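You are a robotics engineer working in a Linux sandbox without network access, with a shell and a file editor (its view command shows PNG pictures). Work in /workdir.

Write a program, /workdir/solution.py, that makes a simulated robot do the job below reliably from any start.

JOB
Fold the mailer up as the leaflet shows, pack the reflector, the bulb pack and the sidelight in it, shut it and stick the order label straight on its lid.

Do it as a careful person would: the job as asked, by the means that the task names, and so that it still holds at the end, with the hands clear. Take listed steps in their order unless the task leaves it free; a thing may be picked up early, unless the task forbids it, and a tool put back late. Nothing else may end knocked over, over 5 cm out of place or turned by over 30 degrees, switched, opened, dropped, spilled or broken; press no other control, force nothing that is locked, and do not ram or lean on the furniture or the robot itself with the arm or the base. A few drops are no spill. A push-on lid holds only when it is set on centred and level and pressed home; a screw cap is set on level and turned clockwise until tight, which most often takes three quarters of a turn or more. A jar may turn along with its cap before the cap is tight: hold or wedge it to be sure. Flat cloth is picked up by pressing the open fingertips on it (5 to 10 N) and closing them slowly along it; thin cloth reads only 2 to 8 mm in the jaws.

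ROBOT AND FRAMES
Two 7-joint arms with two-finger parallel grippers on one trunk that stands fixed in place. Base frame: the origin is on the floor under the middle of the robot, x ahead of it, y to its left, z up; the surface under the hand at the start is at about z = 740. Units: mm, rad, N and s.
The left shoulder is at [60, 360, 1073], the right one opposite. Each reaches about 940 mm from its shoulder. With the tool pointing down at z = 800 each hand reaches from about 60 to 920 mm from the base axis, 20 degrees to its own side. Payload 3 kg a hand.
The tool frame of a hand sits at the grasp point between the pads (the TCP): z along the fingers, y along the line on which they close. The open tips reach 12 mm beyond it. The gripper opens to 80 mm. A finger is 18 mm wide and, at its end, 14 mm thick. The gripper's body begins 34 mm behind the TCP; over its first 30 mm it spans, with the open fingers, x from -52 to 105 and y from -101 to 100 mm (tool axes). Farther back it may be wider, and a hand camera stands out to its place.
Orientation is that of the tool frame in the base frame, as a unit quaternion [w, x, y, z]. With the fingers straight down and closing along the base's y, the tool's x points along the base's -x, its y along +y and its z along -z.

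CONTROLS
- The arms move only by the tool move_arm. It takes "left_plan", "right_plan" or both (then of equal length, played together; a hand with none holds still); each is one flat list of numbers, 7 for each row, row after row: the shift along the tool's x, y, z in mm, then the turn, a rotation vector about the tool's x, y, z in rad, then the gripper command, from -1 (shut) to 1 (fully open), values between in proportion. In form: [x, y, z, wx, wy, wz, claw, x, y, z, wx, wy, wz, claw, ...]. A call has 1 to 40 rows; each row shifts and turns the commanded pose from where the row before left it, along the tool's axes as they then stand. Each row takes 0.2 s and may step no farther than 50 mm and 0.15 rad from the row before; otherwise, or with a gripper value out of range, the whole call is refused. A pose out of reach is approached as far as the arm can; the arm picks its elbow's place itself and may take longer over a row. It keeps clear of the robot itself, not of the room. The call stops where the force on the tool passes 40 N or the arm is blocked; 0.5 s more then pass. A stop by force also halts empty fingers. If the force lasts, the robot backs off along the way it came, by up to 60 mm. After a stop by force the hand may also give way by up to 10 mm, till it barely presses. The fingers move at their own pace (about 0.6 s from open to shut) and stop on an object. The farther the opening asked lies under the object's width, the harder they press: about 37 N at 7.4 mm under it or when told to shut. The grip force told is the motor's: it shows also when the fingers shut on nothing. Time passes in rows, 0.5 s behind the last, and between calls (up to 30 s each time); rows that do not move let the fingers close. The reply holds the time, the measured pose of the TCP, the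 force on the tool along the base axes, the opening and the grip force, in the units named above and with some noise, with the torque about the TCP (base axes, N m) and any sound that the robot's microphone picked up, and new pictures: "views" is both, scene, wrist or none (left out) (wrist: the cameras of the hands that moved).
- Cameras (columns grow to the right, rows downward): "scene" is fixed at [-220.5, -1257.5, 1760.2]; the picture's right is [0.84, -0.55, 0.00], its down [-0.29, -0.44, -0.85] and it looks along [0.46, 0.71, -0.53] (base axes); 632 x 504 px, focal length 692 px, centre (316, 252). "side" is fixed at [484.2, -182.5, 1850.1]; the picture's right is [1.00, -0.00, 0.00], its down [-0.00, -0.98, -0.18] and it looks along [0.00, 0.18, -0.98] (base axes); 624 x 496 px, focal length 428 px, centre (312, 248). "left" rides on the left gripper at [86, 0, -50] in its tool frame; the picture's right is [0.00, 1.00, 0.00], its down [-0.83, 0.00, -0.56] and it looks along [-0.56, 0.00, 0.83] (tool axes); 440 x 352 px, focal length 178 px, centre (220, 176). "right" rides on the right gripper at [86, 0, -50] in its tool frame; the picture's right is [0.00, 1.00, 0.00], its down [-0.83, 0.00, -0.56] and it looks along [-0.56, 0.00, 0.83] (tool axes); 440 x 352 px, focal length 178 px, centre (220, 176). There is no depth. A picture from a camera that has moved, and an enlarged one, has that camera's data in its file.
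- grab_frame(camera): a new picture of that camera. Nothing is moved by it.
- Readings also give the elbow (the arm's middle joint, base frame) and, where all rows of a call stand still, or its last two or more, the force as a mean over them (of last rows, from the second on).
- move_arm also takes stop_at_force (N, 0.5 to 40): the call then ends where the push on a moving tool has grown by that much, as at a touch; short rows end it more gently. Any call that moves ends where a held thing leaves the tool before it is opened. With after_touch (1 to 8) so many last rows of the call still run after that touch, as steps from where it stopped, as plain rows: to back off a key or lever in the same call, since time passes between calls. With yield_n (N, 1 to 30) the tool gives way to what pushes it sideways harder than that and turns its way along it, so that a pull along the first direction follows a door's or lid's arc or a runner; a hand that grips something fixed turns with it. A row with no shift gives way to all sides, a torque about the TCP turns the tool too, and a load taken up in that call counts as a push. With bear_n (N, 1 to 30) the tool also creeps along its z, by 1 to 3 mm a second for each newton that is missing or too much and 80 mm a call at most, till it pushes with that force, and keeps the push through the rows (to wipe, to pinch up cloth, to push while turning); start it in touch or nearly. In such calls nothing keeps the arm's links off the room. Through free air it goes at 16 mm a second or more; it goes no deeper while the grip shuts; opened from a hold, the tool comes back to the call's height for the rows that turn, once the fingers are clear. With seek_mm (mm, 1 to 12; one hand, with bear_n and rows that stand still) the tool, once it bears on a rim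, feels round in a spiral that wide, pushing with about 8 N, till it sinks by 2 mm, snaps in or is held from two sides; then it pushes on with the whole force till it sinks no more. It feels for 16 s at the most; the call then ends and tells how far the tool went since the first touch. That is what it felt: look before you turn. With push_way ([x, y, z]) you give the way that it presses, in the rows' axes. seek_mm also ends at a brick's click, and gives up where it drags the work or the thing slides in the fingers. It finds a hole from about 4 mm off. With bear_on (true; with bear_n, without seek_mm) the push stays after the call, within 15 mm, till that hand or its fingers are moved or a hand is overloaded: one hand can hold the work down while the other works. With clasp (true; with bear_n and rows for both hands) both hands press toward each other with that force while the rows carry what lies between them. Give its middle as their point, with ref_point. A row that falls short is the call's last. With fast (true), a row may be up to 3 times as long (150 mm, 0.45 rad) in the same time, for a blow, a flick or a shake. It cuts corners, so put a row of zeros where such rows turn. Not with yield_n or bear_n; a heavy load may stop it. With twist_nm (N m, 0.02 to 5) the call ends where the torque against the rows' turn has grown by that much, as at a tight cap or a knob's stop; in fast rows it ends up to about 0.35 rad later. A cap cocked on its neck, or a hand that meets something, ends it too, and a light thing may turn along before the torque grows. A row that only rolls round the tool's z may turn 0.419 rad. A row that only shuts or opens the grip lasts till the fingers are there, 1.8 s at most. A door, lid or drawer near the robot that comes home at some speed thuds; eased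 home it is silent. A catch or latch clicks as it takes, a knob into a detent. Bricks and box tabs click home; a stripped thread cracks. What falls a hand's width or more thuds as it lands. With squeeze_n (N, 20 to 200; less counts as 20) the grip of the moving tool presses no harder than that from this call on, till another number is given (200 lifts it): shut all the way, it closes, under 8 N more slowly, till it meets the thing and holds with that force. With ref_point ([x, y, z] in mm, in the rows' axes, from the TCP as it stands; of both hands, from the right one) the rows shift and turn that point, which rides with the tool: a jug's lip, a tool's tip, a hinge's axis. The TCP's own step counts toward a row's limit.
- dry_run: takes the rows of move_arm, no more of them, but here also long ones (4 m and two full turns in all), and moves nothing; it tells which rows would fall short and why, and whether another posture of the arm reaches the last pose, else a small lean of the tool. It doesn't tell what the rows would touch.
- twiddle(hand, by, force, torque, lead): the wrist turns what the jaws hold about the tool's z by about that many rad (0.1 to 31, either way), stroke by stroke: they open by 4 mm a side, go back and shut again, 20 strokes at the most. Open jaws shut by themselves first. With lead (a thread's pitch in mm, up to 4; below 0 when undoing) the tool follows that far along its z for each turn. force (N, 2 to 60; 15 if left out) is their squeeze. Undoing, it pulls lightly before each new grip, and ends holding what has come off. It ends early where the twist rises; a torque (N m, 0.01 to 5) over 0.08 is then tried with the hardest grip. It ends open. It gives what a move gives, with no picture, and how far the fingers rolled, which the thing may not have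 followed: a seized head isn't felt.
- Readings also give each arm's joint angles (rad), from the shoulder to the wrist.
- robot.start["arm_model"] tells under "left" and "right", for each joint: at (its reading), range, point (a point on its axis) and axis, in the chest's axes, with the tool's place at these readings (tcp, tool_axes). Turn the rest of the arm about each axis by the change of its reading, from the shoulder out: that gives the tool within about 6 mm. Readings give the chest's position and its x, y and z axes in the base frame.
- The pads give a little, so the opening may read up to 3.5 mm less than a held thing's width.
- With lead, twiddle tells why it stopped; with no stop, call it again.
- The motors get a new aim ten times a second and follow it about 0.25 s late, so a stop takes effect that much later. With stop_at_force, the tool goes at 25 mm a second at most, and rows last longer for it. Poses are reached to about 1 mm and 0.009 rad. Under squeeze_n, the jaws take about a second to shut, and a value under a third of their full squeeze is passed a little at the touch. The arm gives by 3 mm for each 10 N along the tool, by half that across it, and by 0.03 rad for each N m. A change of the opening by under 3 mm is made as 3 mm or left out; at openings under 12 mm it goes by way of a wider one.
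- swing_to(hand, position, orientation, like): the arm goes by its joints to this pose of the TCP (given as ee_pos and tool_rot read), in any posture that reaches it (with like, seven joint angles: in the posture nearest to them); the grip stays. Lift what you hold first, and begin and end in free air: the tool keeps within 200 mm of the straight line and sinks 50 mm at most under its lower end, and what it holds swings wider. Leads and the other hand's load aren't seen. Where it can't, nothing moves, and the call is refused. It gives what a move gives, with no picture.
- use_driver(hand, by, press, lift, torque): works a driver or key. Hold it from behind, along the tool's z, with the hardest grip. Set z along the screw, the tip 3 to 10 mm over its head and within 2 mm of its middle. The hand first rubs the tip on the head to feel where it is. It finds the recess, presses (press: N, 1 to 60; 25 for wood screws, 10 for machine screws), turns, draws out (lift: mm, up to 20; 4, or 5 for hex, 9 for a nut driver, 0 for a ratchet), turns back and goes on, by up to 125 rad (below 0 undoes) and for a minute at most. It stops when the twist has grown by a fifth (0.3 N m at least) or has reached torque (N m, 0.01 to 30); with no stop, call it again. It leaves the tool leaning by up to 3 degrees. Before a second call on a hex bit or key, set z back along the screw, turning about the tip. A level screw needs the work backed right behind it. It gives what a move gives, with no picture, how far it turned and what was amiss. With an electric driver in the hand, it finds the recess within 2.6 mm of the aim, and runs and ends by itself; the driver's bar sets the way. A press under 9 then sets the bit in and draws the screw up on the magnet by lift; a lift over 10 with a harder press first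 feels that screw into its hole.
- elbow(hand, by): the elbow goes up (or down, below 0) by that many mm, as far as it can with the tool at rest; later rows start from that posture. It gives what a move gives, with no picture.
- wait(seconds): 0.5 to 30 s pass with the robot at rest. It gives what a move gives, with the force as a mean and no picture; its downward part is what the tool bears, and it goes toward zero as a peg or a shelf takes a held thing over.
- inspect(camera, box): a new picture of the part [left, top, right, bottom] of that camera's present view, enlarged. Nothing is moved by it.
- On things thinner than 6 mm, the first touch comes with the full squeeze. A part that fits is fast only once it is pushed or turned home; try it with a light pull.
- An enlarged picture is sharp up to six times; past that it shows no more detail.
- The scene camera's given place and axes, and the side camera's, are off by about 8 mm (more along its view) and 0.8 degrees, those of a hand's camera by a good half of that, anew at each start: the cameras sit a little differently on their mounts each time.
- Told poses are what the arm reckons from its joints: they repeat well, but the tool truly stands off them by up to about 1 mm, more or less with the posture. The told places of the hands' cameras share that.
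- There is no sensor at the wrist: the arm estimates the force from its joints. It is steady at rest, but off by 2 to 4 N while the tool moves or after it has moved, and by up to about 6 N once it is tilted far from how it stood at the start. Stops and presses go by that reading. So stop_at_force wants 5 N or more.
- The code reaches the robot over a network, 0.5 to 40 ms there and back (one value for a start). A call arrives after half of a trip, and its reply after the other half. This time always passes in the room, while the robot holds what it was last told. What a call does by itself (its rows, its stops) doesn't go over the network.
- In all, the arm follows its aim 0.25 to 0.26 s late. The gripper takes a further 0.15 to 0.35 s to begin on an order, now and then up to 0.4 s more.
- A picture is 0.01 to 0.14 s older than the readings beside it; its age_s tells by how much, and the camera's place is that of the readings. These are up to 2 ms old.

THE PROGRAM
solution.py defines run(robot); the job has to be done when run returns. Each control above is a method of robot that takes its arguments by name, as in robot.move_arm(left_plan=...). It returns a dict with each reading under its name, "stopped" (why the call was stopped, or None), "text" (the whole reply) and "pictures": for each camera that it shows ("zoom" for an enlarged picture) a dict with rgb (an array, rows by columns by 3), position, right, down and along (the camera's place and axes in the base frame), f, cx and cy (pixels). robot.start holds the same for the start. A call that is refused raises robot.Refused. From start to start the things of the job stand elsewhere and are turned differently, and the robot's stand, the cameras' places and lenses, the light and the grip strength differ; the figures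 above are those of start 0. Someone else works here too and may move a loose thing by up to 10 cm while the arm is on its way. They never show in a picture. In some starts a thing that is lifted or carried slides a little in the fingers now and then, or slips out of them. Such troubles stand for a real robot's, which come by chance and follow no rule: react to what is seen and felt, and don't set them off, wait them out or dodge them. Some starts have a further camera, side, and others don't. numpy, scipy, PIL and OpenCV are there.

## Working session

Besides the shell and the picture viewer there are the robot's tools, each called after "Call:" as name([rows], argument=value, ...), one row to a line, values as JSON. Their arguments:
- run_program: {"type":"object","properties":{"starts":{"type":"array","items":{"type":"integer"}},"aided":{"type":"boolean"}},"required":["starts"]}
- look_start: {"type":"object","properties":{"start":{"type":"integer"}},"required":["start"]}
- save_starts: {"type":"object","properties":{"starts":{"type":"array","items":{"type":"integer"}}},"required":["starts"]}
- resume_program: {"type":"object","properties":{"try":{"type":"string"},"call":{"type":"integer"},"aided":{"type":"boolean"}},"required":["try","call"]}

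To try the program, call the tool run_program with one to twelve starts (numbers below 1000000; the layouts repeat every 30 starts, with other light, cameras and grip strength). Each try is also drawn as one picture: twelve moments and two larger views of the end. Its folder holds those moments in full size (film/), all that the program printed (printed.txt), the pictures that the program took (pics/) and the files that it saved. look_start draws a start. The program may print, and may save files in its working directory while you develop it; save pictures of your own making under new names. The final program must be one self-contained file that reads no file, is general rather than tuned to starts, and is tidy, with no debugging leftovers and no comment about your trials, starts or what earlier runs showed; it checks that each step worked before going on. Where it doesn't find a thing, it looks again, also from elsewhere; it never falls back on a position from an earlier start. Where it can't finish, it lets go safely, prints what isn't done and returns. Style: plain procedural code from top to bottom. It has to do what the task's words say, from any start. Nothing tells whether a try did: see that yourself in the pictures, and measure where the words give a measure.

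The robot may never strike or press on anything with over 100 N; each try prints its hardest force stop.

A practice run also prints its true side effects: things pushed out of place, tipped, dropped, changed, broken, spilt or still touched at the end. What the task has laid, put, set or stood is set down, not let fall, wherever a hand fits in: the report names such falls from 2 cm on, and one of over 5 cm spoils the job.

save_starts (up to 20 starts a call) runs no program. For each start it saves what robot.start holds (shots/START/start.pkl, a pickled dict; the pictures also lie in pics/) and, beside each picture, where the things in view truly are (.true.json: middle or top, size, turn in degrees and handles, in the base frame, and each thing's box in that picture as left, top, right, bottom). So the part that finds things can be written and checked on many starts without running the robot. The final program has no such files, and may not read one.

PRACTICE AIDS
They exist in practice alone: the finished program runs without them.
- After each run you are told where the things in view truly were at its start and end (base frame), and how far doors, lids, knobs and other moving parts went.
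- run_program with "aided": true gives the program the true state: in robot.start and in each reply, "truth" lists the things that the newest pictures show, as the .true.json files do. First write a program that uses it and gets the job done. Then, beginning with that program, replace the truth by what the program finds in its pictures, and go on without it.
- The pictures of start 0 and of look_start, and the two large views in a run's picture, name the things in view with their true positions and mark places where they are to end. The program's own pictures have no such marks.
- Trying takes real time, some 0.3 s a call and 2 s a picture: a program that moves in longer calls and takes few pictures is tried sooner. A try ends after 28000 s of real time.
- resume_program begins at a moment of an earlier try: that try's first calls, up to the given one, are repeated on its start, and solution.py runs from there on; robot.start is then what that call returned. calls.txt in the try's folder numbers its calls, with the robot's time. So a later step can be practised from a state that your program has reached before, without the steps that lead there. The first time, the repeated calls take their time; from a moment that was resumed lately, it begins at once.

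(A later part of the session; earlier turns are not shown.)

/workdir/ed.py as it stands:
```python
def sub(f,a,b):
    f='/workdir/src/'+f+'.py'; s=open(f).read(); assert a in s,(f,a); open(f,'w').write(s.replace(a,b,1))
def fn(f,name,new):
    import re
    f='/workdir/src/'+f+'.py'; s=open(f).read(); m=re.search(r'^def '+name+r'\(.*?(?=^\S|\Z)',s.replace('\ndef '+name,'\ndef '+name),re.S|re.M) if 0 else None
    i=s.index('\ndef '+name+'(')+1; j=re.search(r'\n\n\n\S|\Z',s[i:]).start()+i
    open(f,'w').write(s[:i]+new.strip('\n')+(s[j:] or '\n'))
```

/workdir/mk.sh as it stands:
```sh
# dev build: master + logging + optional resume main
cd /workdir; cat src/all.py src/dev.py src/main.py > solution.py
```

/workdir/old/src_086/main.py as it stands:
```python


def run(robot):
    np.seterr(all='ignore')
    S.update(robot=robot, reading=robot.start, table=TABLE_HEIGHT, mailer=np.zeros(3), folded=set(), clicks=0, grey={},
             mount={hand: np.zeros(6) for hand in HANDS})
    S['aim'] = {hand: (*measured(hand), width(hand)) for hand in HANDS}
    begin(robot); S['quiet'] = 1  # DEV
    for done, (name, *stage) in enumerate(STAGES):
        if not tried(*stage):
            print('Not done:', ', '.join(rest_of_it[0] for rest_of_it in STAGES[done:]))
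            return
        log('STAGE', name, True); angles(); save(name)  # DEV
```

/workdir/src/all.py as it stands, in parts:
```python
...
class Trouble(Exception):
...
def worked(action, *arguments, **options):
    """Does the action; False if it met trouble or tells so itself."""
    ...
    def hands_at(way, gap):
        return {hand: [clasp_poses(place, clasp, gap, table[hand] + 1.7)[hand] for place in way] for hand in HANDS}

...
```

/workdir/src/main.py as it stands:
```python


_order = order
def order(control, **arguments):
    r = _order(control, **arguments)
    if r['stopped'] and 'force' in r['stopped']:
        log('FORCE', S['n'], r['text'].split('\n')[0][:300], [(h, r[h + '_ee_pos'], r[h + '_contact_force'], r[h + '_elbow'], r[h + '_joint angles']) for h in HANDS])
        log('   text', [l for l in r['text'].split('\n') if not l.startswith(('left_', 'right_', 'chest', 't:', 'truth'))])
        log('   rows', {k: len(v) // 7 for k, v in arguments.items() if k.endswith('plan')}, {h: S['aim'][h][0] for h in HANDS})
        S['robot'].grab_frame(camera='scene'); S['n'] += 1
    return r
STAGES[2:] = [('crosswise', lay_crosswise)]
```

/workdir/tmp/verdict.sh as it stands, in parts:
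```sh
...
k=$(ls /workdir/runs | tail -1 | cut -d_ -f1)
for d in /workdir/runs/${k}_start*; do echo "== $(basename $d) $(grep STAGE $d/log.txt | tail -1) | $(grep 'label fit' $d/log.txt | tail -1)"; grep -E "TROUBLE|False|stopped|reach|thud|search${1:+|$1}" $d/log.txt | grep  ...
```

Call:
run_program(starts=[73,77,79,81,57], aided=true)

```text
start 73: the program ran to its end; ended at 179 s after 116 calls; force stops 0; side effects: none; picture: runs/103_start73/film.png
truly, at the start (base frame, mm): mailer middle [638.0, -58.0, 741.0], turned -180.0 degrees; reflector middle [595.0, 225.0, 748.0], turned 28.0 degrees; mailer inside top [638.0, -62.0, 743.0], turned -180.0 degrees; bulb pack middle [730.0, 257.0, 748.0], turned -164.0 degrees; sidelight middle [542.0, 378.0, 748.0], turned 48.0 degrees; order label middle [521.0, -472.0, 816.0], turned -78.0 degrees; mailer lid middle [638.0, -222.0, 741.0], turned to -0.0 degrees (shut 90.0, open 0.0); mailer back wall middle [638.0, -141.0, 741.0], turned to -0.0 degrees (shut 90.0, open 0.0); mailer right lid wing middle [538.0, -222.0, 741.0], turned to 0.0 degrees (shut 90.0, open 0.0); mailer right back ear middle [531.0, -140.0, 741.0], turned to 0.0 degrees (shut 90.0, open 0.0); mailer tuck flap middle [638.0, -300.0, 741.0], turned to -0.0 degrees (shut 90.0, open 0.0); mailer left lid wing middle [738.0, -222.0, 741.0], turned to 0.0 degrees (shut 90.0, open 0.0); mailer right outer wall middle [518.0, -58.0, 741.0], turned to -0.0 degrees (shut 90.0, open 0.0); mailer left back ear middle [746.0, -139.0, 741.0], turned to 0.0 degrees (shut 90.0, open 0.0); mailer right wall top middle [483.0, -58.0, 741.0], turned to -0.0 degrees (shut 90.0, open 0.0); mailer right inner wall middle [449.0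, -58.0, 741.0], turned to -0.0 degrees (shut 90.0, open 0.0)
truly, at the end (base frame, mm): mailer middle [614.0, -80.0, 742.0], turned 0.0 degrees; reflector middle [684.0, 376.0, 748.0], turned -1.0 degrees; mailer inside top [614.0, -76.0, 743.0], turned 0.0 degrees; bulb pack middle [730.0, 257.0, 748.0], turned -164.0 degrees; sidelight middle [565.0, 390.0, 748.0], turned -1.0 degrees; order label middle [521.0, -472.0, 816.0], turned -78.0 degrees; label feeder middle [574.0, -461.0, 777.0], turned -78.0 degrees; mailer tuck flap middle [616.0, 162.0, 742.0], turned to -0.1 degrees (shut 90.0, open 0.0); mailer left lid wing middle [515.0, 84.0, 742.0], turned to 0.1 degrees (shut 90.0, open 0.0); mailer lid middle [615.0, 84.0, 742.0], turned to 0.3 degrees (shut 90.0, open 0.0); mailer left front ear middle [506.0, -161.0, 742.0], turned to 0.1 degrees (shut 90.0, open 0.0); mailer left back ear middle [507.0, 2.0, 742.0], turned to 1.2 degrees (shut 90.0, open 0.0); mailer front wall middle [614.0, -163.0, 742.0], turned to -0.0 degrees (shut 90.0, open 0.0); mailer right lid wing middle [715.0, 83.0, 742.0], turned to 0.1 degrees (shut 90.0, open 0.0); mailer back wall middle [615.0, 3.0, 741.0], turned to 0.0 degrees (shut 90.0, open 0.0); mailer left outer wall middle [494.0, -80.0, 742.0], turned to 0.0 degrees (shut 90.0, open 0.0)
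truly, parts that move: mailer lid turns from 90 (shut) to 0 (open) degrees: -0 at the start, -0 to 0.4 on the way, 0.3 at the end; mailer back wall turns from 90 (shut) to 0 (open) degrees: -0 at the start, -0 to 0.1 on the way, 0 at the end; mailer right lid wing turns from 90 (shut) to 0 (open) degrees: 0 at the start, 0 to 0.1 on the way, 0.1 at the end; mailer right back ear turns from 90 (shut) to 0 (open) degrees: 0 at the start, 0 to 1.4 on the way, 1.4 at the end; mailer tuck flap turns from 90 (shut) to 0 (open) degrees: -0 at the start, -0.1 to -0 on the way, -0.1 at the end; mailer left lid wing turns from 90 (shut) to 0 (open) degrees: 0 at the start, 0 to 0.1 on the way, 0.1 at the end; mailer right outer wall turns from 90 (shut) to 0 (open) degrees: -0 at the start, -0 to -0 on the way, 0 at the end; mailer left back ear turns from 90 (shut) to 0 (open) degrees: 0 at the start, 0 to 1.2 on the way, 1.2 at the end
Done: finding the things
Done: making room
Done: crosswise

start 77: the program ran to its end; ended at 163 s after 111 calls; force stops 1, the hardest at 40 N; side effects: none; picture: runs/103_start77/film.png
truly, at the start (base frame, mm): mailer middle [355.0, 33.0, 741.0], turned -78.0 degrees; reflector middle [494.0, 385.0, 748.0], turned -25.0 degrees; mailer inside top [359.0, 34.0, 743.0], turned -78.0 degrees; bulb pack middle [648.0, 320.0, 748.0], turned 54.0 degrees; sidelight middle [544.0, 220.0, 748.0], turned -54.0 degrees; order label middle [474.0, -350.0, 816.0], turned -71.0 degrees; mailer right lid wing middle [537.0, -31.0, 741.0], turned to 0.0 degrees (shut 90.0, open 0.0); mailer right back ear middle [457.0, -55.0, 741.0], turned to 0.0 degrees (shut 90.0, open 0.0); mailer right wall top middle [387.0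, -119.0, 741.0], turned to -0.0 degrees (shut 90.0, open 0.0); mailer right inner wall middle [394.0, -152.0, 741.0], turned to -0.0 degrees (shut 90.0, open 0.0); mailer right outer wall middle [380.0, -85.0, 741.0], turned to -0.0 degrees (shut 90.0, open 0.0); mailer lid middle [516.0, 67.0, 741.0], turned to -0.0 degrees (shut 90.0, open 0.0); mailer back wall middle [436.0, 50.0, 741.0], turned to -0.0 degrees (shut 90.0, open 0.0); label feeder middle [525.0, -332.0, 777.0], turned -71.0 degrees; mailer tuck flap middle [592.0, 83.0, 741.0], turned to -0.0 degrees (shut 90.0, open 0.0); mailer right front ear middle [298.0, -89.0, 741.0], turned to -0.0 degrees (shut 90.0, open 0.0)
truly, at the end (base frame, mm): mailer middle [462.0, 37.0, 742.0], turned 0.0 degrees; reflector middle [579.0, 405.0, 748.0], turned 0.0 degrees; mailer inside top [462.0, 41.0, 743.0], turned 0.0 degrees; bulb pack middle [698.0, 391.0, 748.0], turned 0.0 degrees; sidelight middle [548.0, 511.0, 748.0], turned -1.0 degrees; order label middle [474.0, -350.0, 816.0], turned -71.0 degrees; label feeder middle [525.0, -332.0, 777.0], turned -71.0 degrees; mailer tuck flap middle [463.0, 279.0, 742.0], turned to -0.1 degrees (shut 90.0, open 0.0); mailer lid middle [463.0, 201.0, 742.0], turned to 0.2 degrees (shut 90.0, open 0.0); mailer right lid wing middle [563.0, 201.0, 742.0], turned to 0.1 degrees (shut 90.0, open 0.0); mailer left lid wing middle [363.0, 202.0, 742.0], turned to 0.2 degrees (shut 90.0, open 0.0); mailer front wall middle [462.0, -46.0, 742.0], turned to -0.2 degrees (shut 90.0, open 0.0); mailer back wall middle [462.0, 120.0, 742.0], turned to 0.1 degrees (shut 90.0, open 0.0); mailer right front ear middle [569.0, -45.0, 742.0], turned to 0.1 degrees (shut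 90.0, open 0.0); mailer right back ear middle [570.0, 118.0, 742.0], turned to 0.9 degrees (shut 90.0, open 0.0); mailer left back ear middle [355.0, 119.0, 742.0], turned to 1.2 degrees (shut 90.0, open 0.0)
truly, parts that move: mailer right lid wing turns from 90 (shut) to 0 (open) degrees: 0 at the start, 0 to 0.1 on the way, 0.1 at the end; mailer right back ear turns from 90 (shut) to 0 (open) degrees: 0 at the start, 0 to 1.2 on the way, 0.9 at the end; mailer right wall top turns from 90 (shut) to 0 (open) degrees: -0 at the start, -0 to -0 on the way, 0 at the end; mailer right inner wall turns from 90 (shut) to 0 (open) degrees: -0 at the start, -0 to -0 on the way, 0 at the end; mailer right outer wall turns from 90 (shut) to 0 (open) degrees: -0 at the start, -0 to 0.1 on the way, -0 at the end; mailer lid turns from 90 (shut) to 0 (open) degrees: -0 at the start, -0 to 0.3 on the way, 0.2 at the end; mailer back wall turns from 90 (shut) to 0 (open) degrees: -0 at the start, -0 to 0.1 on the way, 0.1 at the end; mailer tuck flap turns from 90 (shut) to 0 (open) degrees: -0 at the start, -0.1 to -0 on the way, -0.1 at the end
Done: finding the things
Done: making room
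Trouble in move_both: the arm met something
Done: crosswise

start 79: the program ran to its end; ended at 159 s after 95 calls; force stops 2, the hardest at 40 N; side effects: none; picture: runs/103_start79/film.png
truly, at the start (base frame, mm): mailer middle [407.0, -74.0, 741.0], turned -70.0 degrees; reflector middle [372.0, 265.0, 748.0], turned -122.0 degrees; mailer inside top [411.0, -73.0, 743.0], turned -70.0 degrees; bulb pack middle [559.0, 163.0, 748.0], turned 118.0 degrees; sidelight middle [461.0, 371.0, 748.0], turned 71.0 degrees; order label middle [567.0, -335.0, 816.0], turned -122.0 degrees; mailer right lid wing middle [596.0, -112.0, 741.0], turned to 0.0 degrees (shut 90.0, open 0.0); mailer right back ear middle [520.0, -147.0, 741.0], turned to 0.0 degrees (shut 90.0, open 0.0); label feeder middle [613.0, -363.0, 777.0], turned -122.0 degrees; leaflet middle [847.0, 11.0, 873.0], turned -88.0 degrees; mailer lid middle [562.0, -18.0, 741.0], turned to -0.0 degrees (shut 90.0, open 0.0); mailer tuck flap middle [635.0, 8.0, 741.0], turned to -0.0 degrees (shut 90.0, open 0.0); mailer right wall top middle [460.0, -220.0, 741.0], turned to -0.0 degrees (shut 90.0, open 0.0); mailer right inner wall middle [471.0, -252.0, 741.0], turned to -0.0 degrees (shut 90.0, open 0.0); mailer right outer wall middle [448.0, -187.0, 741.0], turned to -0.0 degrees (shut 90.0, open 0.0); mailer back wall middle [485.0, -46.0, 741.0], turned to -0.0 degrees (shut 90.0, open 0.0)
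truly, at the end (base frame, mm): mailer middle [500.0, 22.0, 742.0], turned 0.0 degrees; reflector middle [621.0, 390.0, 748.0], turned -180.0 degrees; mailer inside top [500.0, 26.0, 743.0], turned 0.0 degrees; bulb pack middle [742.0, 360.0, 748.0], turned -180.0 degrees; sidelight middle [397.0, 464.0, 748.0], turned 179.0 degrees; order label middle [567.0, -335.0, 816.0], turned -122.0 degrees; label feeder middle [613.0, -363.0, 777.0], turned -122.0 degrees; mailer tuck flap middle [500.0, 264.0, 742.0], turned to -0.0 degrees (shut 90.0, open 0.0); mailer lid middle [500.0, 187.0, 742.0], turned to 0.3 degrees (shut 90.0, open 0.0); mailer left lid wing middle [400.0, 187.0, 742.0], turned to 0.1 degrees (shut 90.0, open 0.0); mailer right lid wing middle [600.0, 187.0, 742.0], turned to 0.1 degrees (shut 90.0, open 0.0); mailer front wall middle [500.0, -60.0, 742.0], turned to -0.1 degrees (shut 90.0, open 0.0); mailer back wall middle [500.0, 105.0, 741.0], turned to 0.1 degrees (shut 90.0, open 0.0); mailer left front ear middle [393.0, -59.0, 742.0], turned to 0.2 degrees (shut 90.0, open 0.0); mailer left back ear middle [392.0, 104.0, 742.0], turned to 1.2 degrees (shut 90.0, open 0.0); mailer right front ear middle [608.0, -59.0, 742.0], turned to 0.1 degrees (shut 90.0, open 0.0)
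truly, parts that move: mailer right lid wing turns from 90 (shut) to 0 (open) degrees: 0 at the start, 0 to 0.1 on the way, 0.1 at the end; mailer right back ear turns from 90 (shut) to 0 (open) degrees: 0 at the start, 0 to 0 on the way, -0 at the end; mailer lid turns from 90 (shut) to 0 (open) degrees: -0 at the start, -0 to 0.3 on the way, 0.3 at the end; mailer tuck flap turns from 90 (shut) to 0 (open) degrees: -0 at the start, -0 to -0 on the way, -0 at the end; mailer right wall top turns from 90 (shut) to 0 (open) degrees: -0 at the start, -0 to -0 on the way, 0 at the end; mailer right inner wall turns from 90 (shut) to 0 (open) degrees: -0 at the start, -0 to -0 on the way, 0 at the end; mailer right outer wall turns from 90 (shut) to 0 (open) degrees: -0 at the start, -0 to 0.1 on the way, 0.1 at the end; mailer back wall turns from 90 (shut) to 0 (open) degrees: -0 at the start, -0 to 0.1 on the way, 0.1 at the end
Done: finding the things
Done: making room
Done: crosswise

start 81: the program ran to its end; ended at 185 s after 123 calls; force stops 1, the hardest at 40 N; side effects: none; picture: runs/103_start81/film.png
truly, at the start (base frame, mm): mailer middle [462.0, -85.0, 741.0], turned -63.0 degrees; reflector middle [483.0, 263.0, 748.0], turned -73.0 degrees; mailer inside top [465.0, -83.0, 743.0], turned -63.0 degrees; bulb pack middle [727.0, 147.0, 748.0], turned 60.0 degrees; sidelight middle [587.0, 216.0, 748.0], turned 114.0 degrees; order label middle [463.0, -370.0, 816.0], turned -118.0 degrees; mailer left lid wing middle [564.0, 78.0, 741.0], turned to 0.0 degrees (shut 90.0, open 0.0); mailer left back ear middle [486.0, 48.0, 741.0], turned to 0.0 degrees (shut 90.0, open 0.0); label feeder middle [511.0, -396.0,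 777.0], turned -118.0 degrees; mailer left inner wall middle [377.0, 84.0, 741.0], turned to -0.0 degrees (shut 90.0, open 0.0); mailer left wall top middle [392.0, 54.0, 741.0], turned to -0.0 degrees (shut 90.0, open 0.0); mailer right inner wall middle [546.0, -253.0, 741.0], turned to -0.0 degrees (shut 90.0, open 0.0); mailer left outer wall middle [408.0, 23.0, 741.0], turned to -0.0 degrees (shut 90.0, open 0.0); mailer right wall top middle [531.0, -223.0, 741.0], turned to -0.0 degrees (shut 90.0, open 0.0); mailer lid middle [609.0, -11.0, 741.0], turned to -0.0 degrees (shut 90.0, open 0.0); mailer tuck flap middle [678.0, 24.0, 741.0], turned to -0.0 degrees (shut 90.0, open 0.0)
truly, at the end (base frame, mm): mailer middle [565.0, -12.0, 742.0], turned 0.0 degrees; reflector middle [548.0, 464.0, 748.0], turned 0.0 degrees; mailer inside top [565.0, -8.0, 743.0], turned 0.0 degrees; bulb pack middle [784.0, 314.0, 748.0], turned 0.0 degrees; sidelight middle [683.0, 344.0, 748.0], turned 178.0 degrees; order label middle [463.0, -370.0, 816.0], turned -118.0 degrees; label feeder middle [511.0, -396.0, 777.0], turned -118.0 degrees; mailer tuck flap middle [565.0, 230.0, 742.0], turned to -0.1 degrees (shut 90.0, open 0.0); mailer left lid wing middle [465.0, 153.0, 742.0], turned to 0.1 degrees (shut 90.0, open 0.0); mailer lid middle [565.0, 153.0, 742.0], turned to 0.2 degrees (shut 90.0, open 0.0); mailer right lid wing middle [665.0, 152.0, 742.0], turned to 0.1 degrees (shut 90.0, open 0.0); mailer left back ear middle [457.0, 70.0, 742.0], turned to 1.1 degrees (shut 90.0, open 0.0); mailer left front ear middle [457.0, -93.0, 742.0], turned to 0.1 degrees (shut 90.0, open 0.0); mailer front wall middle [564.0, -95.0, 742.0], turned to -0.2 degrees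 (shut 90.0, open 0.0); mailer back wall middle [565.0, 71.0, 741.0], turned to 0.1 degrees (shut 90.0, open 0.0); mailer right front ear middle [672.0, -94.0, 742.0], turned to 0.1 degrees (shut 90.0, open 0.0)
truly, parts that move: mailer left lid wing turns from 90 (shut) to 0 (open) degrees: 0 at the start, 0 to 0.1 on the way, 0.1 at the end; mailer left back ear turns from 90 (shut) to 0 (open) degrees: 0 at the start, 0 to 1.2 on the way, 1.1 at the end; mailer left inner wall turns from 90 (shut) to 0 (open) degrees: -0 at the start, -0 to -0 on the way, -0 at the end; mailer left wall top turns from 90 (shut) to 0 (open) degrees: -0 at the start, -0 to -0 on the way, -0 at the end; mailer right inner wall turns from 90 (shut) to 0 (open) degrees: -0 at the start, -0 to -0 on the way, 0 at the end; mailer left outer wall turns from 90 (shut) to 0 (open) degrees: -0 at the start, -0 to 0.1 on the way, 0.1 at the end; mailer right wall top turns from 90 (shut) to 0 (open) degrees: -0 at the start, -0 to -0 on the way, 0 at the end; mailer lid turns from 90 (shut) to 0 (open) degrees: -0 at the start, -0 to 0.2 on the way, 0.2 at the end
Done: finding the things
Done: making room
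Trouble in move_both: the arm met something
Done: crosswise

start 57: the program ran to its end; ended at 373 s after 222 calls; force stops 5, the hardest at 40 N; side effects: none; picture: runs/103_start57/film.png
truly, at the start (base frame, mm): mailer middle [452.0, -124.0, 741.0], turned -152.0 degrees; reflector middle [573.0, 165.0, 748.0], turned -122.0 degrees; mailer inside top [454.0, -128.0, 743.0], turned -152.0 degrees; bulb pack middle [344.0, 132.0, 748.0], turned 115.0 degrees; sidelight middle [468.0, 105.0, 748.0], turned 59.0 degrees; order label middle [593.0, -534.0, 816.0], turned -91.0 degrees; mailer right lid wing middle [439.0, -316.0, 741.0], turned to 0.0 degrees (shut 90.0, open 0.0); mailer lid middle [528.0, -270.0, 741.0], turned to -0.0 degrees (shut 90.0, open 0.0); mailer tuck flap middle [564.0, -339.0, 741.0], turned to -0.0 degrees (shut 90.0, open 0.0); mailer back wall middle [491.0, -198.0, 741.0], turned to -0.0 degrees (shut 90.0, open 0.0); mailer right back ear middle [394.0, -246.0, 741.0], turned to 0.0 degrees (shut 90.0, open 0.0); mailer left front ear middle [510.0, -2.0, 741.0], turned to -0.0 degrees (shut 90.0, open 0.0); mailer left lid wing middle [617.0, -224.0, 741.0], turned to 0.0 degrees (shut 90.0, open 0.0); mailer left back ear middle [585.0, -147.0, 741.0], turned to 0.0 degrees (shut 90.0, open 0.0); mailer right outer wall middle [346.0, -180.0, 741.0], turned to -0.0 degrees (shut 90.0, open 0.0); mailer left wall top middle [589.0, -53.0, 741.0], turned to -0.0 degrees (shut 90.0, open 0.0)
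truly, at the end (base frame, mm): mailer middle [513.0, -80.0, 742.0], turned 0.0 degrees; reflector middle [628.0, 271.0, 748.0], turned -180.0 degrees; mailer inside top [513.0, -76.0, 743.0], turned 0.0 degrees; bulb pack middle [391.0, 270.0, 748.0], turned 180.0 degrees; sidelight middle [421.0, 389.0, 748.0], turned -1.0 degrees; order label middle [593.0, -534.0, 816.0], turned -91.0 degrees; mailer tuck flap middle [515.0, 162.0, 742.0], turned to -0.1 degrees (shut 90.0, open 0.0); label feeder middle [647.0, -535.0, 777.0], turned -91.0 degrees; mailer lid middle [514.0, 84.0, 742.0], turned to 0.3 degrees (shut 90.0, open 0.0); mailer left lid wing middle [414.0, 85.0, 742.0], turned to 0.1 degrees (shut 90.0, open 0.0); mailer right lid wing middle [614.0, 84.0, 742.0], turned to 0.1 degrees (shut 90.0, open 0.0); mailer back wall middle [514.0, 3.0, 741.0], turned to 0.1 degrees (shut 90.0, open 0.0); mailer front wall middle [513.0, -163.0, 742.0], turned to -0.1 degrees (shut 90.0, open 0.0); mailer left back ear middle [406.0, 2.0, 742.0], turned to 1.2 degrees (shut 90.0, open 0.0); mailer left front ear middle [405.0, -161.0, 742.0], turned to 0.1 degrees (shut 90.0, open 0.0); mailer right back ear middle [621.0, 1.0, 742.0], turned to 1.3 degrees (shut 90.0, open 0.0)
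truly, parts that move: mailer right lid wing turns from 90 (shut) to 0 (open) degrees: 0 at the start, 0 to 0.2 on the way, 0.1 at the end; mailer lid turns from 90 (shut) to 0 (open) degrees: -0 at the start, -0 to 0.3 on the way, 0.3 at the end; mailer tuck flap turns from 90 (shut) to 0 (open) degrees: -0 at the start, -0.1 to -0 on the way, -0.1 at the end; mailer back wall turns from 90 (shut) to 0 (open) degrees: -0 at the start, -0 to 0.1 on the way, 0.1 at the end; mailer right back ear turns from 90 (shut) to 0 (open) degrees: 0 at the start, 0 to 3 on the way, 1.3 at the end; mailer left front ear turns from 90 (shut) to 0 (open) degrees: -0 at the start, -0 to 0.2 on the way, 0.1 at the end; mailer left lid wing turns from 90 (shut) to 0 (open) degrees: 0 at the start, 0 to 0.1 on the way, 0.1 at the end; mailer left back ear turns from 90 (shut) to 0 (open) degrees: 0 at the start, 0 to 1.3 on the way, 1.2 at the end
Done: finding the things
Done: making room
Trouble in move_both: the arm met something
Trouble in move_both: the arm met something
Trouble in move_both: the arm met something
Trouble in move_both: the arm met something
Done: crosswise
```

```bash
cd /workdir && for s in 77 79 81 57; do echo "=== $s"; sed -n '/STAGE making room/,$p' runs/103_start$s/log.txt | grep -v "SAVE\|^   #" | sed 's/array//g; s/np.float64//g' | cut -c1-420 | grep -B7 -A5 "^FORCE" ; done | head -150
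```

```text
=== 77
  look#71 [409.9  12.2 -45. ] moved [-0.7 -0.3 -0. ] 0.94
stroke (((26, 269.2), (26, -113.3)), ((90, 0), (90, 0))) [410.  12. -45.] [462.  37.   0.]
#78 t119 r p 27 -133 0 e -0.7 -0.5 -1.3 F -1 -2 7 w0 
    table [0.3, 0.1]
#82 t124 r p 27 -127 1 e -0.6 0.9 0.9 F -3 -5 1 w0 
#83 t125 l p 26 284 2 e 0.3 -3.0 -0.4 F 2 5 -1 w0 
#83 t125 r p 27 -127 1 e -0.6 1.3 0.9 F -2 -7 1 w0 
FORCE 84 t: 129.3 [('left', [499.6, 307.3, 753.4], [-0.3, 0.7, -0.8], [266.1, 328.1, 1324.8], [0.166, 0.436, -0.035, 2.536, 0.045, 0.169, -0.003]), ('right', [461.8, -105.1, 753.1], [1.0, -1.9, 1.6], [269.8, -285.1, 1310.9], [0.258, 0.503, 0.234, 2.409, -0.431, 0.267, 0.981])]
   text ["left joints allow a turn about the tool's z of: [4.538, -2.793]", "right joints allow a turn about the tool's z of: [2.269, -5.061]", 'stops so far: 1, the hardest at 40 N', 'stopped in row 21 (right hand): the force on the tool passed its limit at 40 N (the readings are from after the stop); the commanded pose is now the measured one']
   rows {'left_plan': 23, 'right_plan': 23} {'left': ([627.32, 192.56, 754.  ]), 'right': ([339.49, -94.77, 753.8 ])}
#85 t129 l p -145 272 1 e -8.9 0.3 0.6 F -1 0 -1 w0 stopped in row 21 (right hand): the force on the tool passed its limit at 4
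#85 t129 r p 120 -46 1 e 2.3 20.0 0.7 F 2 -1 2 w0 stopped in row 21 (right hand): the force on the tool passed its limit at 4
TROUBLE move_both the arm met something
=== 79
#64 t110 l p -145 78 2 e 0.9 -0.0 0.0 F -6 -1 1 w0 
#65 t111 l p -145 78 2 e 1.4 0.0 0.0 F -8 -1 1 w0 
#65 t111 r p 141 77 5 e -1.5 0.6 -0.4 F 5 1 2 w0 
#66 t114 l p -189 28 1 e 1.1 0.4 0.8 F -5 0 -0 w0 
   carried at -1.4 2.7
  look#71 [404.1 -47.8 -49.9] moved [-12.8  -3.7  -4.9] 0.95
stroke (((26, 269.2), (26, -113.3)), ((90, 0), (90, 0))) [404. -48. -50.] [500.  22.   0.]
FORCE 78 t: 138.6 [('left', [643.0, 119.2, 752.6], [0.5, 0.4, 0.5], [326.1, 282.0, 1246.0], [0.239, 0.759, 0.152, 1.855, -0.209, 0.539, -0.344]), ('right', [318.4, -154.3, 752.5], [-0.2, 0.7, 0.0], [204.1, -256.0, 1346.9], [0.642, 0.321, -0.035, 2.861, -0.262, -0.037, 1.745])]
   text ["left joints allow a turn about the tool's z of: [3.84, -3.142]", "right joints allow a turn about the tool's z of: [1.396, -6.109]", 'stops so far: 1, the hardest at 40 N', 'stopped in row 7 (right hand): the force on the tool passed its limit at 40 N (the readings are from after the stop); the commanded pose is now the measured one']
   rows {'left_plan': 7, 'right_plan': 7} {'left': ([642.53, 118.78, 754.5 ]), 'right': ([ 318.42, -153.8 ,  754.3 ])}
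#79 t139 l p 26 290 1 e 0.0 -0.6 -1.8 F 0 1 0 w0 stopped in row 7 (right hand): the force on the tool passed its limit at 40
#79 t139 r p 26 -134 1 e -0.4 0.3 -1.7 F -1 0 0 w0 stopped in row 7 (right hand): the force on the tool passed its limit at 40
FORCE 80 t: 139.1 [('left', [643.0, 119.3, 752.6], [-0.8, 0.5, 1.0], [326.1, 282.0, 1246.0], [0.239, 0.759, 0.152, 1.855, -0.209, 0.539, -0.344]), ('right', [318.4, -154.4, 752.1], [-0.2, 0.8, 0.3], [205.0, -255.0, 1346.0], [0.644, 0.323, -0.037, 2.861, -0.262, -0.04, 1.747])]
   text ["left joints allow a turn about the tool's z of: [3.84, -3.142]", "right joints allow a turn about the tool's z of: [1.396, -6.109]", 'stops so far: 2, the hardest at 40 N', 'stopped in row 1 (right hand): the force on the tool passed its limit at 40 N (the readings are from after the stop); the commanded pose is now the measured one']
   rows {'left_plan': 4, 'right_plan': 4} {'left': ([643. , 119.2, 752.6]), 'right': ([ 318.4, -154.3,  752.5])}
#81 t139 l p 26 290 1 e 0.1 -0.3 -0.4 F -1 -0 1 w0 stopped in row 1 (right hand): the force on the tool passed its limit at 40
#81 t139 r p 26 -134 0 e -0.2 0.2 -0.2 F -1 0 0 w0 stopped in row 1 (right hand): the force on the tool passed its limit at 40
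    table [0.4, 0.1]
=== 81
    table [0.7, 0.2]
#94 t147 l p 26 284 4 e 0.2 -2.2 -1.2 F -1 6 -1 w0 
#94 t147 r p 26 -128 2 e 0.1 1.6 0.1 F -2 -6 0 w0 
#95 t148 l p 26 284 4 e 0.2 -2.9 -1.2 F -0 5 -1 w0 
#95 t148 r p 26 -128 2 e 0.1 2.3 0.1 F -2 -6 -0 w0 
#96 t149 l p 26 284 3 e 0.5 -3.4 -0.9 F -0 7 -1 w0 
#96 t149 r p 26 -128 2 e 0.1 2.7 0.1 F -2 -9 1 w0 
FORCE 97 t: 152.4 [('left', [611.9, 249.6, 754.8], [3.3, 1.4, 1.5], [301.9, 298.1, 1282.9], [0.274, 0.616, -0.066, 2.129, 0.098, 0.396, -0.164]), ('right', [490.6, -144.4, 752.3], [-5.1, -5.2, 3.6], [274.1, -294.1, 1309.9], [0.234, 0.504, 0.176, 2.393, -0.323, 0.274, 1.0])]
   text ["left joints allow a turn about the tool's z of: [4.189, -2.793]", "right joints allow a turn about the tool's z of: [2.094, -5.236]", 'stops so far: 1, the hardest at 40 N', 'stopped in row 14 (right hand): the force on the tool passed its limit at 40 N (the readings are from after the stop); the commanded pose is now the measured one']
   rows {'left_plan': 21, 'right_plan': 21} {'left': ([685.57, 116.33, 754.4 ]), 'right': ([ 399.56, -171.12,  753.9 ])}
#98 t152 l p -120 323 3 e -3.1 -0.2 -0.4 F 1 3 2 w0 stopped in row 14 (right hand): the force on the tool passed its limit at 4
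#98 t152 r p 72 -42 0 e 16.0 18.4 1.6 F 0 -7 4 w0 stopped in row 14 (right hand): the force on the tool passed its limit at 4
TROUBLE move_both the arm met something
=== 57
STAGE making room True
  look#64 [ 450.9 -125.3 -152.4] moved [-0.2  0.4 -0. ] 0.95
stroke (((26, -113.3), (26, 269.2)), ((90, 0), (0, 22))) [ 451. -125. -152.] [ 456. -118. -135.]
#70 t120 l p 26 -135 1 e 0.1 1.0 -1.8 F 1 -2 5 w0 
    table [0.6, 0.1]
#75 t125 l p 26 -127 2 e 0.1 1.8 0.1 F 1 -7 2 w0 
#75 t125 r p 25 279 6 e 0.6 -2.0 -0.8 F 1 5 3 w0 
FORCE 76 t: 126.2 [('left', [373.3, -22.1, 754.3], [-1.0, 0.3, 0.0], [247.0, 225.0, 1303.9], [0.524, 0.536, 0.286, 2.346, -0.471, 0.316, 1.731]), ('right', [569.7, -367.2, 757.8], [-0.7, 0.4, 0.6], [287.1, -294.8, 1298.9], [0.429, 0.569, -0.443, 2.342, -0.831, 0.152, -1.197])]
   text ["left joints allow a turn about the tool's z of: [5.76, -1.396]", "right joints allow a turn about the tool's z of: [4.712, -2.618]", 'stops so far: 1, the hardest at 40 N', 'stopped in row 3 (right hand): the force on the tool passed its limit at 40 N (the readings are from after the stop); the commanded pose is now the measured one']
   rows {'left_plan': 9, 'right_plan': 9} {'left': ([369.8 , -26.15, 754.3 ]), 'right': ([ 554.01, -378.94,  756.3 ])}
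#77 t126 l p 21 -127 2 e 2.5 -0.6 0.0 F 1 -1 0 w0 stopped in row 3 (right hand): the force on the tool passed its limit at 40
#77 t126 r p 6 274 7 e -25.9 -1.7 -1.5 F 0 -1 1 w10 stopped in row 3 (right hand): the force on the tool passed its limit at 40
TROUBLE move_both the arm met something
--
  look#82 [ 453.  -125.7 -152.1] moved [-4.2 -7.3 -1.6] 0.96
stroke (((26, -113.3), (26, 269.2)), ((90, 0), (0, 22))) [ 453. -126. -152.] [ 458. -118. -135.]
#88 t150 l p 26 -134 0 e 0.0 -0.1 -1.5 F 0 -1 7 w0 
    table [0.3, 0.2]
#93 t156 l p 25 -127 1 e 0.6 1.4 0.9 F 1 -6 1 w0 
#94 t157 l p 26 -127 1 e 0.4 2.0 0.8 F 1 -9 2 w0 
#94 t157 r p 26 279 6 e -0.2 -2.8 -0.7 F 1 5 2 w0 
FORCE 95 t: 158.5 [('left', [373.6, -24.1, 753.7], [-1.2, -0.6, 0.3], [238.9, 217.0, 1304.9], [0.592, 0.529, 0.232, 2.346, -0.405, 0.304, 1.778]), ('right', [593.1, -353.6, 757.7], [-0.5, -0.2, 1.0], [294.9, -313.0, 1295.1], [0.3, 0.578, -0.302, 2.258, -0.927, 0.215, -1.203])]
   text ["left joints allow a turn about the tool's z of: [5.934, -1.396]", "right joints allow a turn about the tool's z of: [4.887, -2.618]", 'stops so far: 2, the hardest at 40 N', 'stopped in row 5 (right hand): the force on the tool passed its limit at 40 N (the readings are from after the stop); the commanded pose is now the measured one']
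   rows {'left_plan': 9, 'right_plan': 9} {'left': ([371.54, -27.64, 754.  ]), 'right': ([ 557.35, -378.23,  756.4 ])}
#96 t158 l p 23 -127 2 e 12.6 3.3 0.3 F 1 -0 0 w0 stopped in row 5 (right hand): the force on the tool passed its limit at 40
#96 t158 r p -18 271 7 e -18.9 -0.2 -1.3 F 1 -0 1 w10 stopped in row 5 (right hand): the force on the tool passed its limit at 40
TROUBLE move_both the arm met something
   carried at -2 -0.5
  look#101 [ 456.5 -126.4 -151.4] moved [-2.8 -7.5 -1.1] 0.96
stroke (((26, -113.3), (26, 269.2)), ((90, 0), (0, 22))) [ 457. -126. -151.] [ 447. -103. -135.]
FORCE 107 t: 183.4 [('left', [369.3, -21.7, 752.5], [-0.2, -0.2, 0.2], [234.1, 213.1, 1306.9], [0.63, 0.522, 0.202, 2.365, -0.361, 0.283, 1.651]), ('right', [568.4, -384.9, 754.5], [-1.3, 0.7, -0.3], [291.9, -342.2, 1301.9], [0.159, 0.541, -0.23, 2.304, -1.096, 0.237, -1.033])]
   text ["left joints allow a turn about the tool's z of: [5.76, -1.396]", "right joints allow a turn about the tool's z of: [4.887, -2.618]", 'stops so far: 3, the hardest at 40 N', 'stopped in row 7 (left hand): the force on the tool passed its limit at 40 N (the readings are from after the stop); the commanded pose is now the measured one']
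   rows {'left_plan': 8, 'right_plan': 8} {'left': ([369.66, -21.33, 755.  ]), 'right': ([ 568.19, -385.52,  757.6 ])}
#108 t183 l p 27 -134 1 e -0.5 -0.2 -1.7 F 0 0 0 w10 stopped in row 7 (left hand): the force on the tool passed its limit at 40 
#108 t183 r p 26 285 3 e 0.5 0.4 -0.7 F 1 -1 -0 w0 stopped in row 7 (left hand): the force on the tool passed its limit at 40 
#109 t185 l p 26 -134 0 e -0.5 -0.2 -1.7 F 1 -1 6 w0 
    table [0.5, 0.0]
#113 t189 l p 26 -128 2 e 0.0 1.6 0.1 F -1 -6 2 w0 
FORCE 114 t: 191.3 [('left', [349.0, -19.7, 754.0], [-1.3, -0.3, -0.1], [217.0, 204.0, 1314.0], [0.73, 0.489, 0.143, 2.419, -0.264, 0.246, 1.803]), ('right', [603.5, -328.3, 757.7], [-4.2, -2.1, 7.2], [300.0, -328.9, 1293.1], [0.178, 0.579, -0.145, 2.208, -1.075, 0.269, -1.161])]
   text ["left joints allow a turn about the tool's z of: [6.109, -1.222]", "right joints allow a turn about the tool's z of: [4.887, -2.618]", 'stops so far: 4, the hardest at 40 N', 'stopped in row 7 (right hand): the force on the tool passed its limit at 40 N (the readings are from after the stop); the commanded pose is now the measured one']
   rows {'left_plan': 9, 'right_plan': 9} {'left': ([373.35, -28.09, 754.2 ]), 'right': ([ 564.51, -378.76,  756.2 ])}
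#115 t191 l p 43 -145 2 e 8.5 4.2 0.2 F 1 -0 -0 w0 stopped in row 7 (right hand): the force on the tool passed its limit at 40
#115 t191 r p -33 252 7 e -13.4 -1.4 -1.5 F 5 -0 7 w10 stopped in row 7 (right hand): the force on the tool passed its limit at 40
TROUBLE move_both the arm met something
   carried at -0.7 -0.3
  look#120 [ 456.5 -120.5 -150.2] moved [  7.1 -19.2 -10.7] 0.95
stroke (((26, -113.3), (26, 269.2)), ((90, 0), (0, 22))) [ 457. -120. -150.] [ 448. -112. -135.]
    table [0.3, 0.2]
#131 t221 l p 25 -126 2 e 0.6 1.0 0.0 F -0 -5 1 w0 
#132 t222 l p 26 -125 2 e 0.4 0.7 0.0 F 0 -7 1 w0 
#133 t224 l p 26 -125 2 e 0.4 1.2 0.0 F 0 -7 1 w0 
FORCE 134 t: 225.7 [('left', [345.4, -38.0, 753.5], [0.3, -0.9, 0.7], [195.1, 181.1, 1311.0], [0.916, 0.501, 0.024, 2.382, -0.047, 0.26, 1.74]), ('right', [613.9, -326.9, 757.6], [-2.0, -0.6, 1.3], [305.0, -350.9, 1288.9], [0.045, 0.593, -0.023, 2.169, -1.178, 0.298, -1.168])]
   text ["left joints allow a turn about the tool's z of: [6.109, -1.222]", "right joints allow a turn about the tool's z of: [4.887, -2.443]", 'stops so far: 5, the hardest at 40 N', 'stopped in row 9 (right hand): the force on the tool passed its limit at 40 N (the readings are from after the stop); the commanded pose is now the measured one']
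   rows {'left_plan': 9, 'right_plan': 9} {'left': ([372.22, -25.5 , 754.  ]), 'right': ([ 568.78, -369.02,  756.4 ])}
#135 t226 l p 55 -127 2 e 5.7 2.1 0.5 F 0 1 1 w0 stopped in row 9 (right hand): the force on the tool passed its limit at 40
#135 t226 r p -35 262 6 e -8.7 -0.1 -1.2 F 2 -0 1 w10 stopped in row 9 (right hand): the force on the tool passed its limit at 40
TROUBLE move_both the arm met something
```

```bash
cd /workdir && python3 - <<'E'
from ed import sub
sub('all',"""    halves = [place for a, b in zip(places, places[1:]) for place in ((a + b) / 2, b)]
    worked(move_both, hands_at(halves + places[-1:], gap), jolts=0)
""","""    way = places[:1] + [place for a, b in zip(places, places[1:]) for place in np.linspace(a, b, 6)[1:]]
    worked(move_both, hands_at(way + places[-1:], gap), jolts=0)
""")
sub('all',"min(halves + places, key=off_hand)","min(way, key=off_hand)")
E
sh mk.sh
```

```text
(no output)
```

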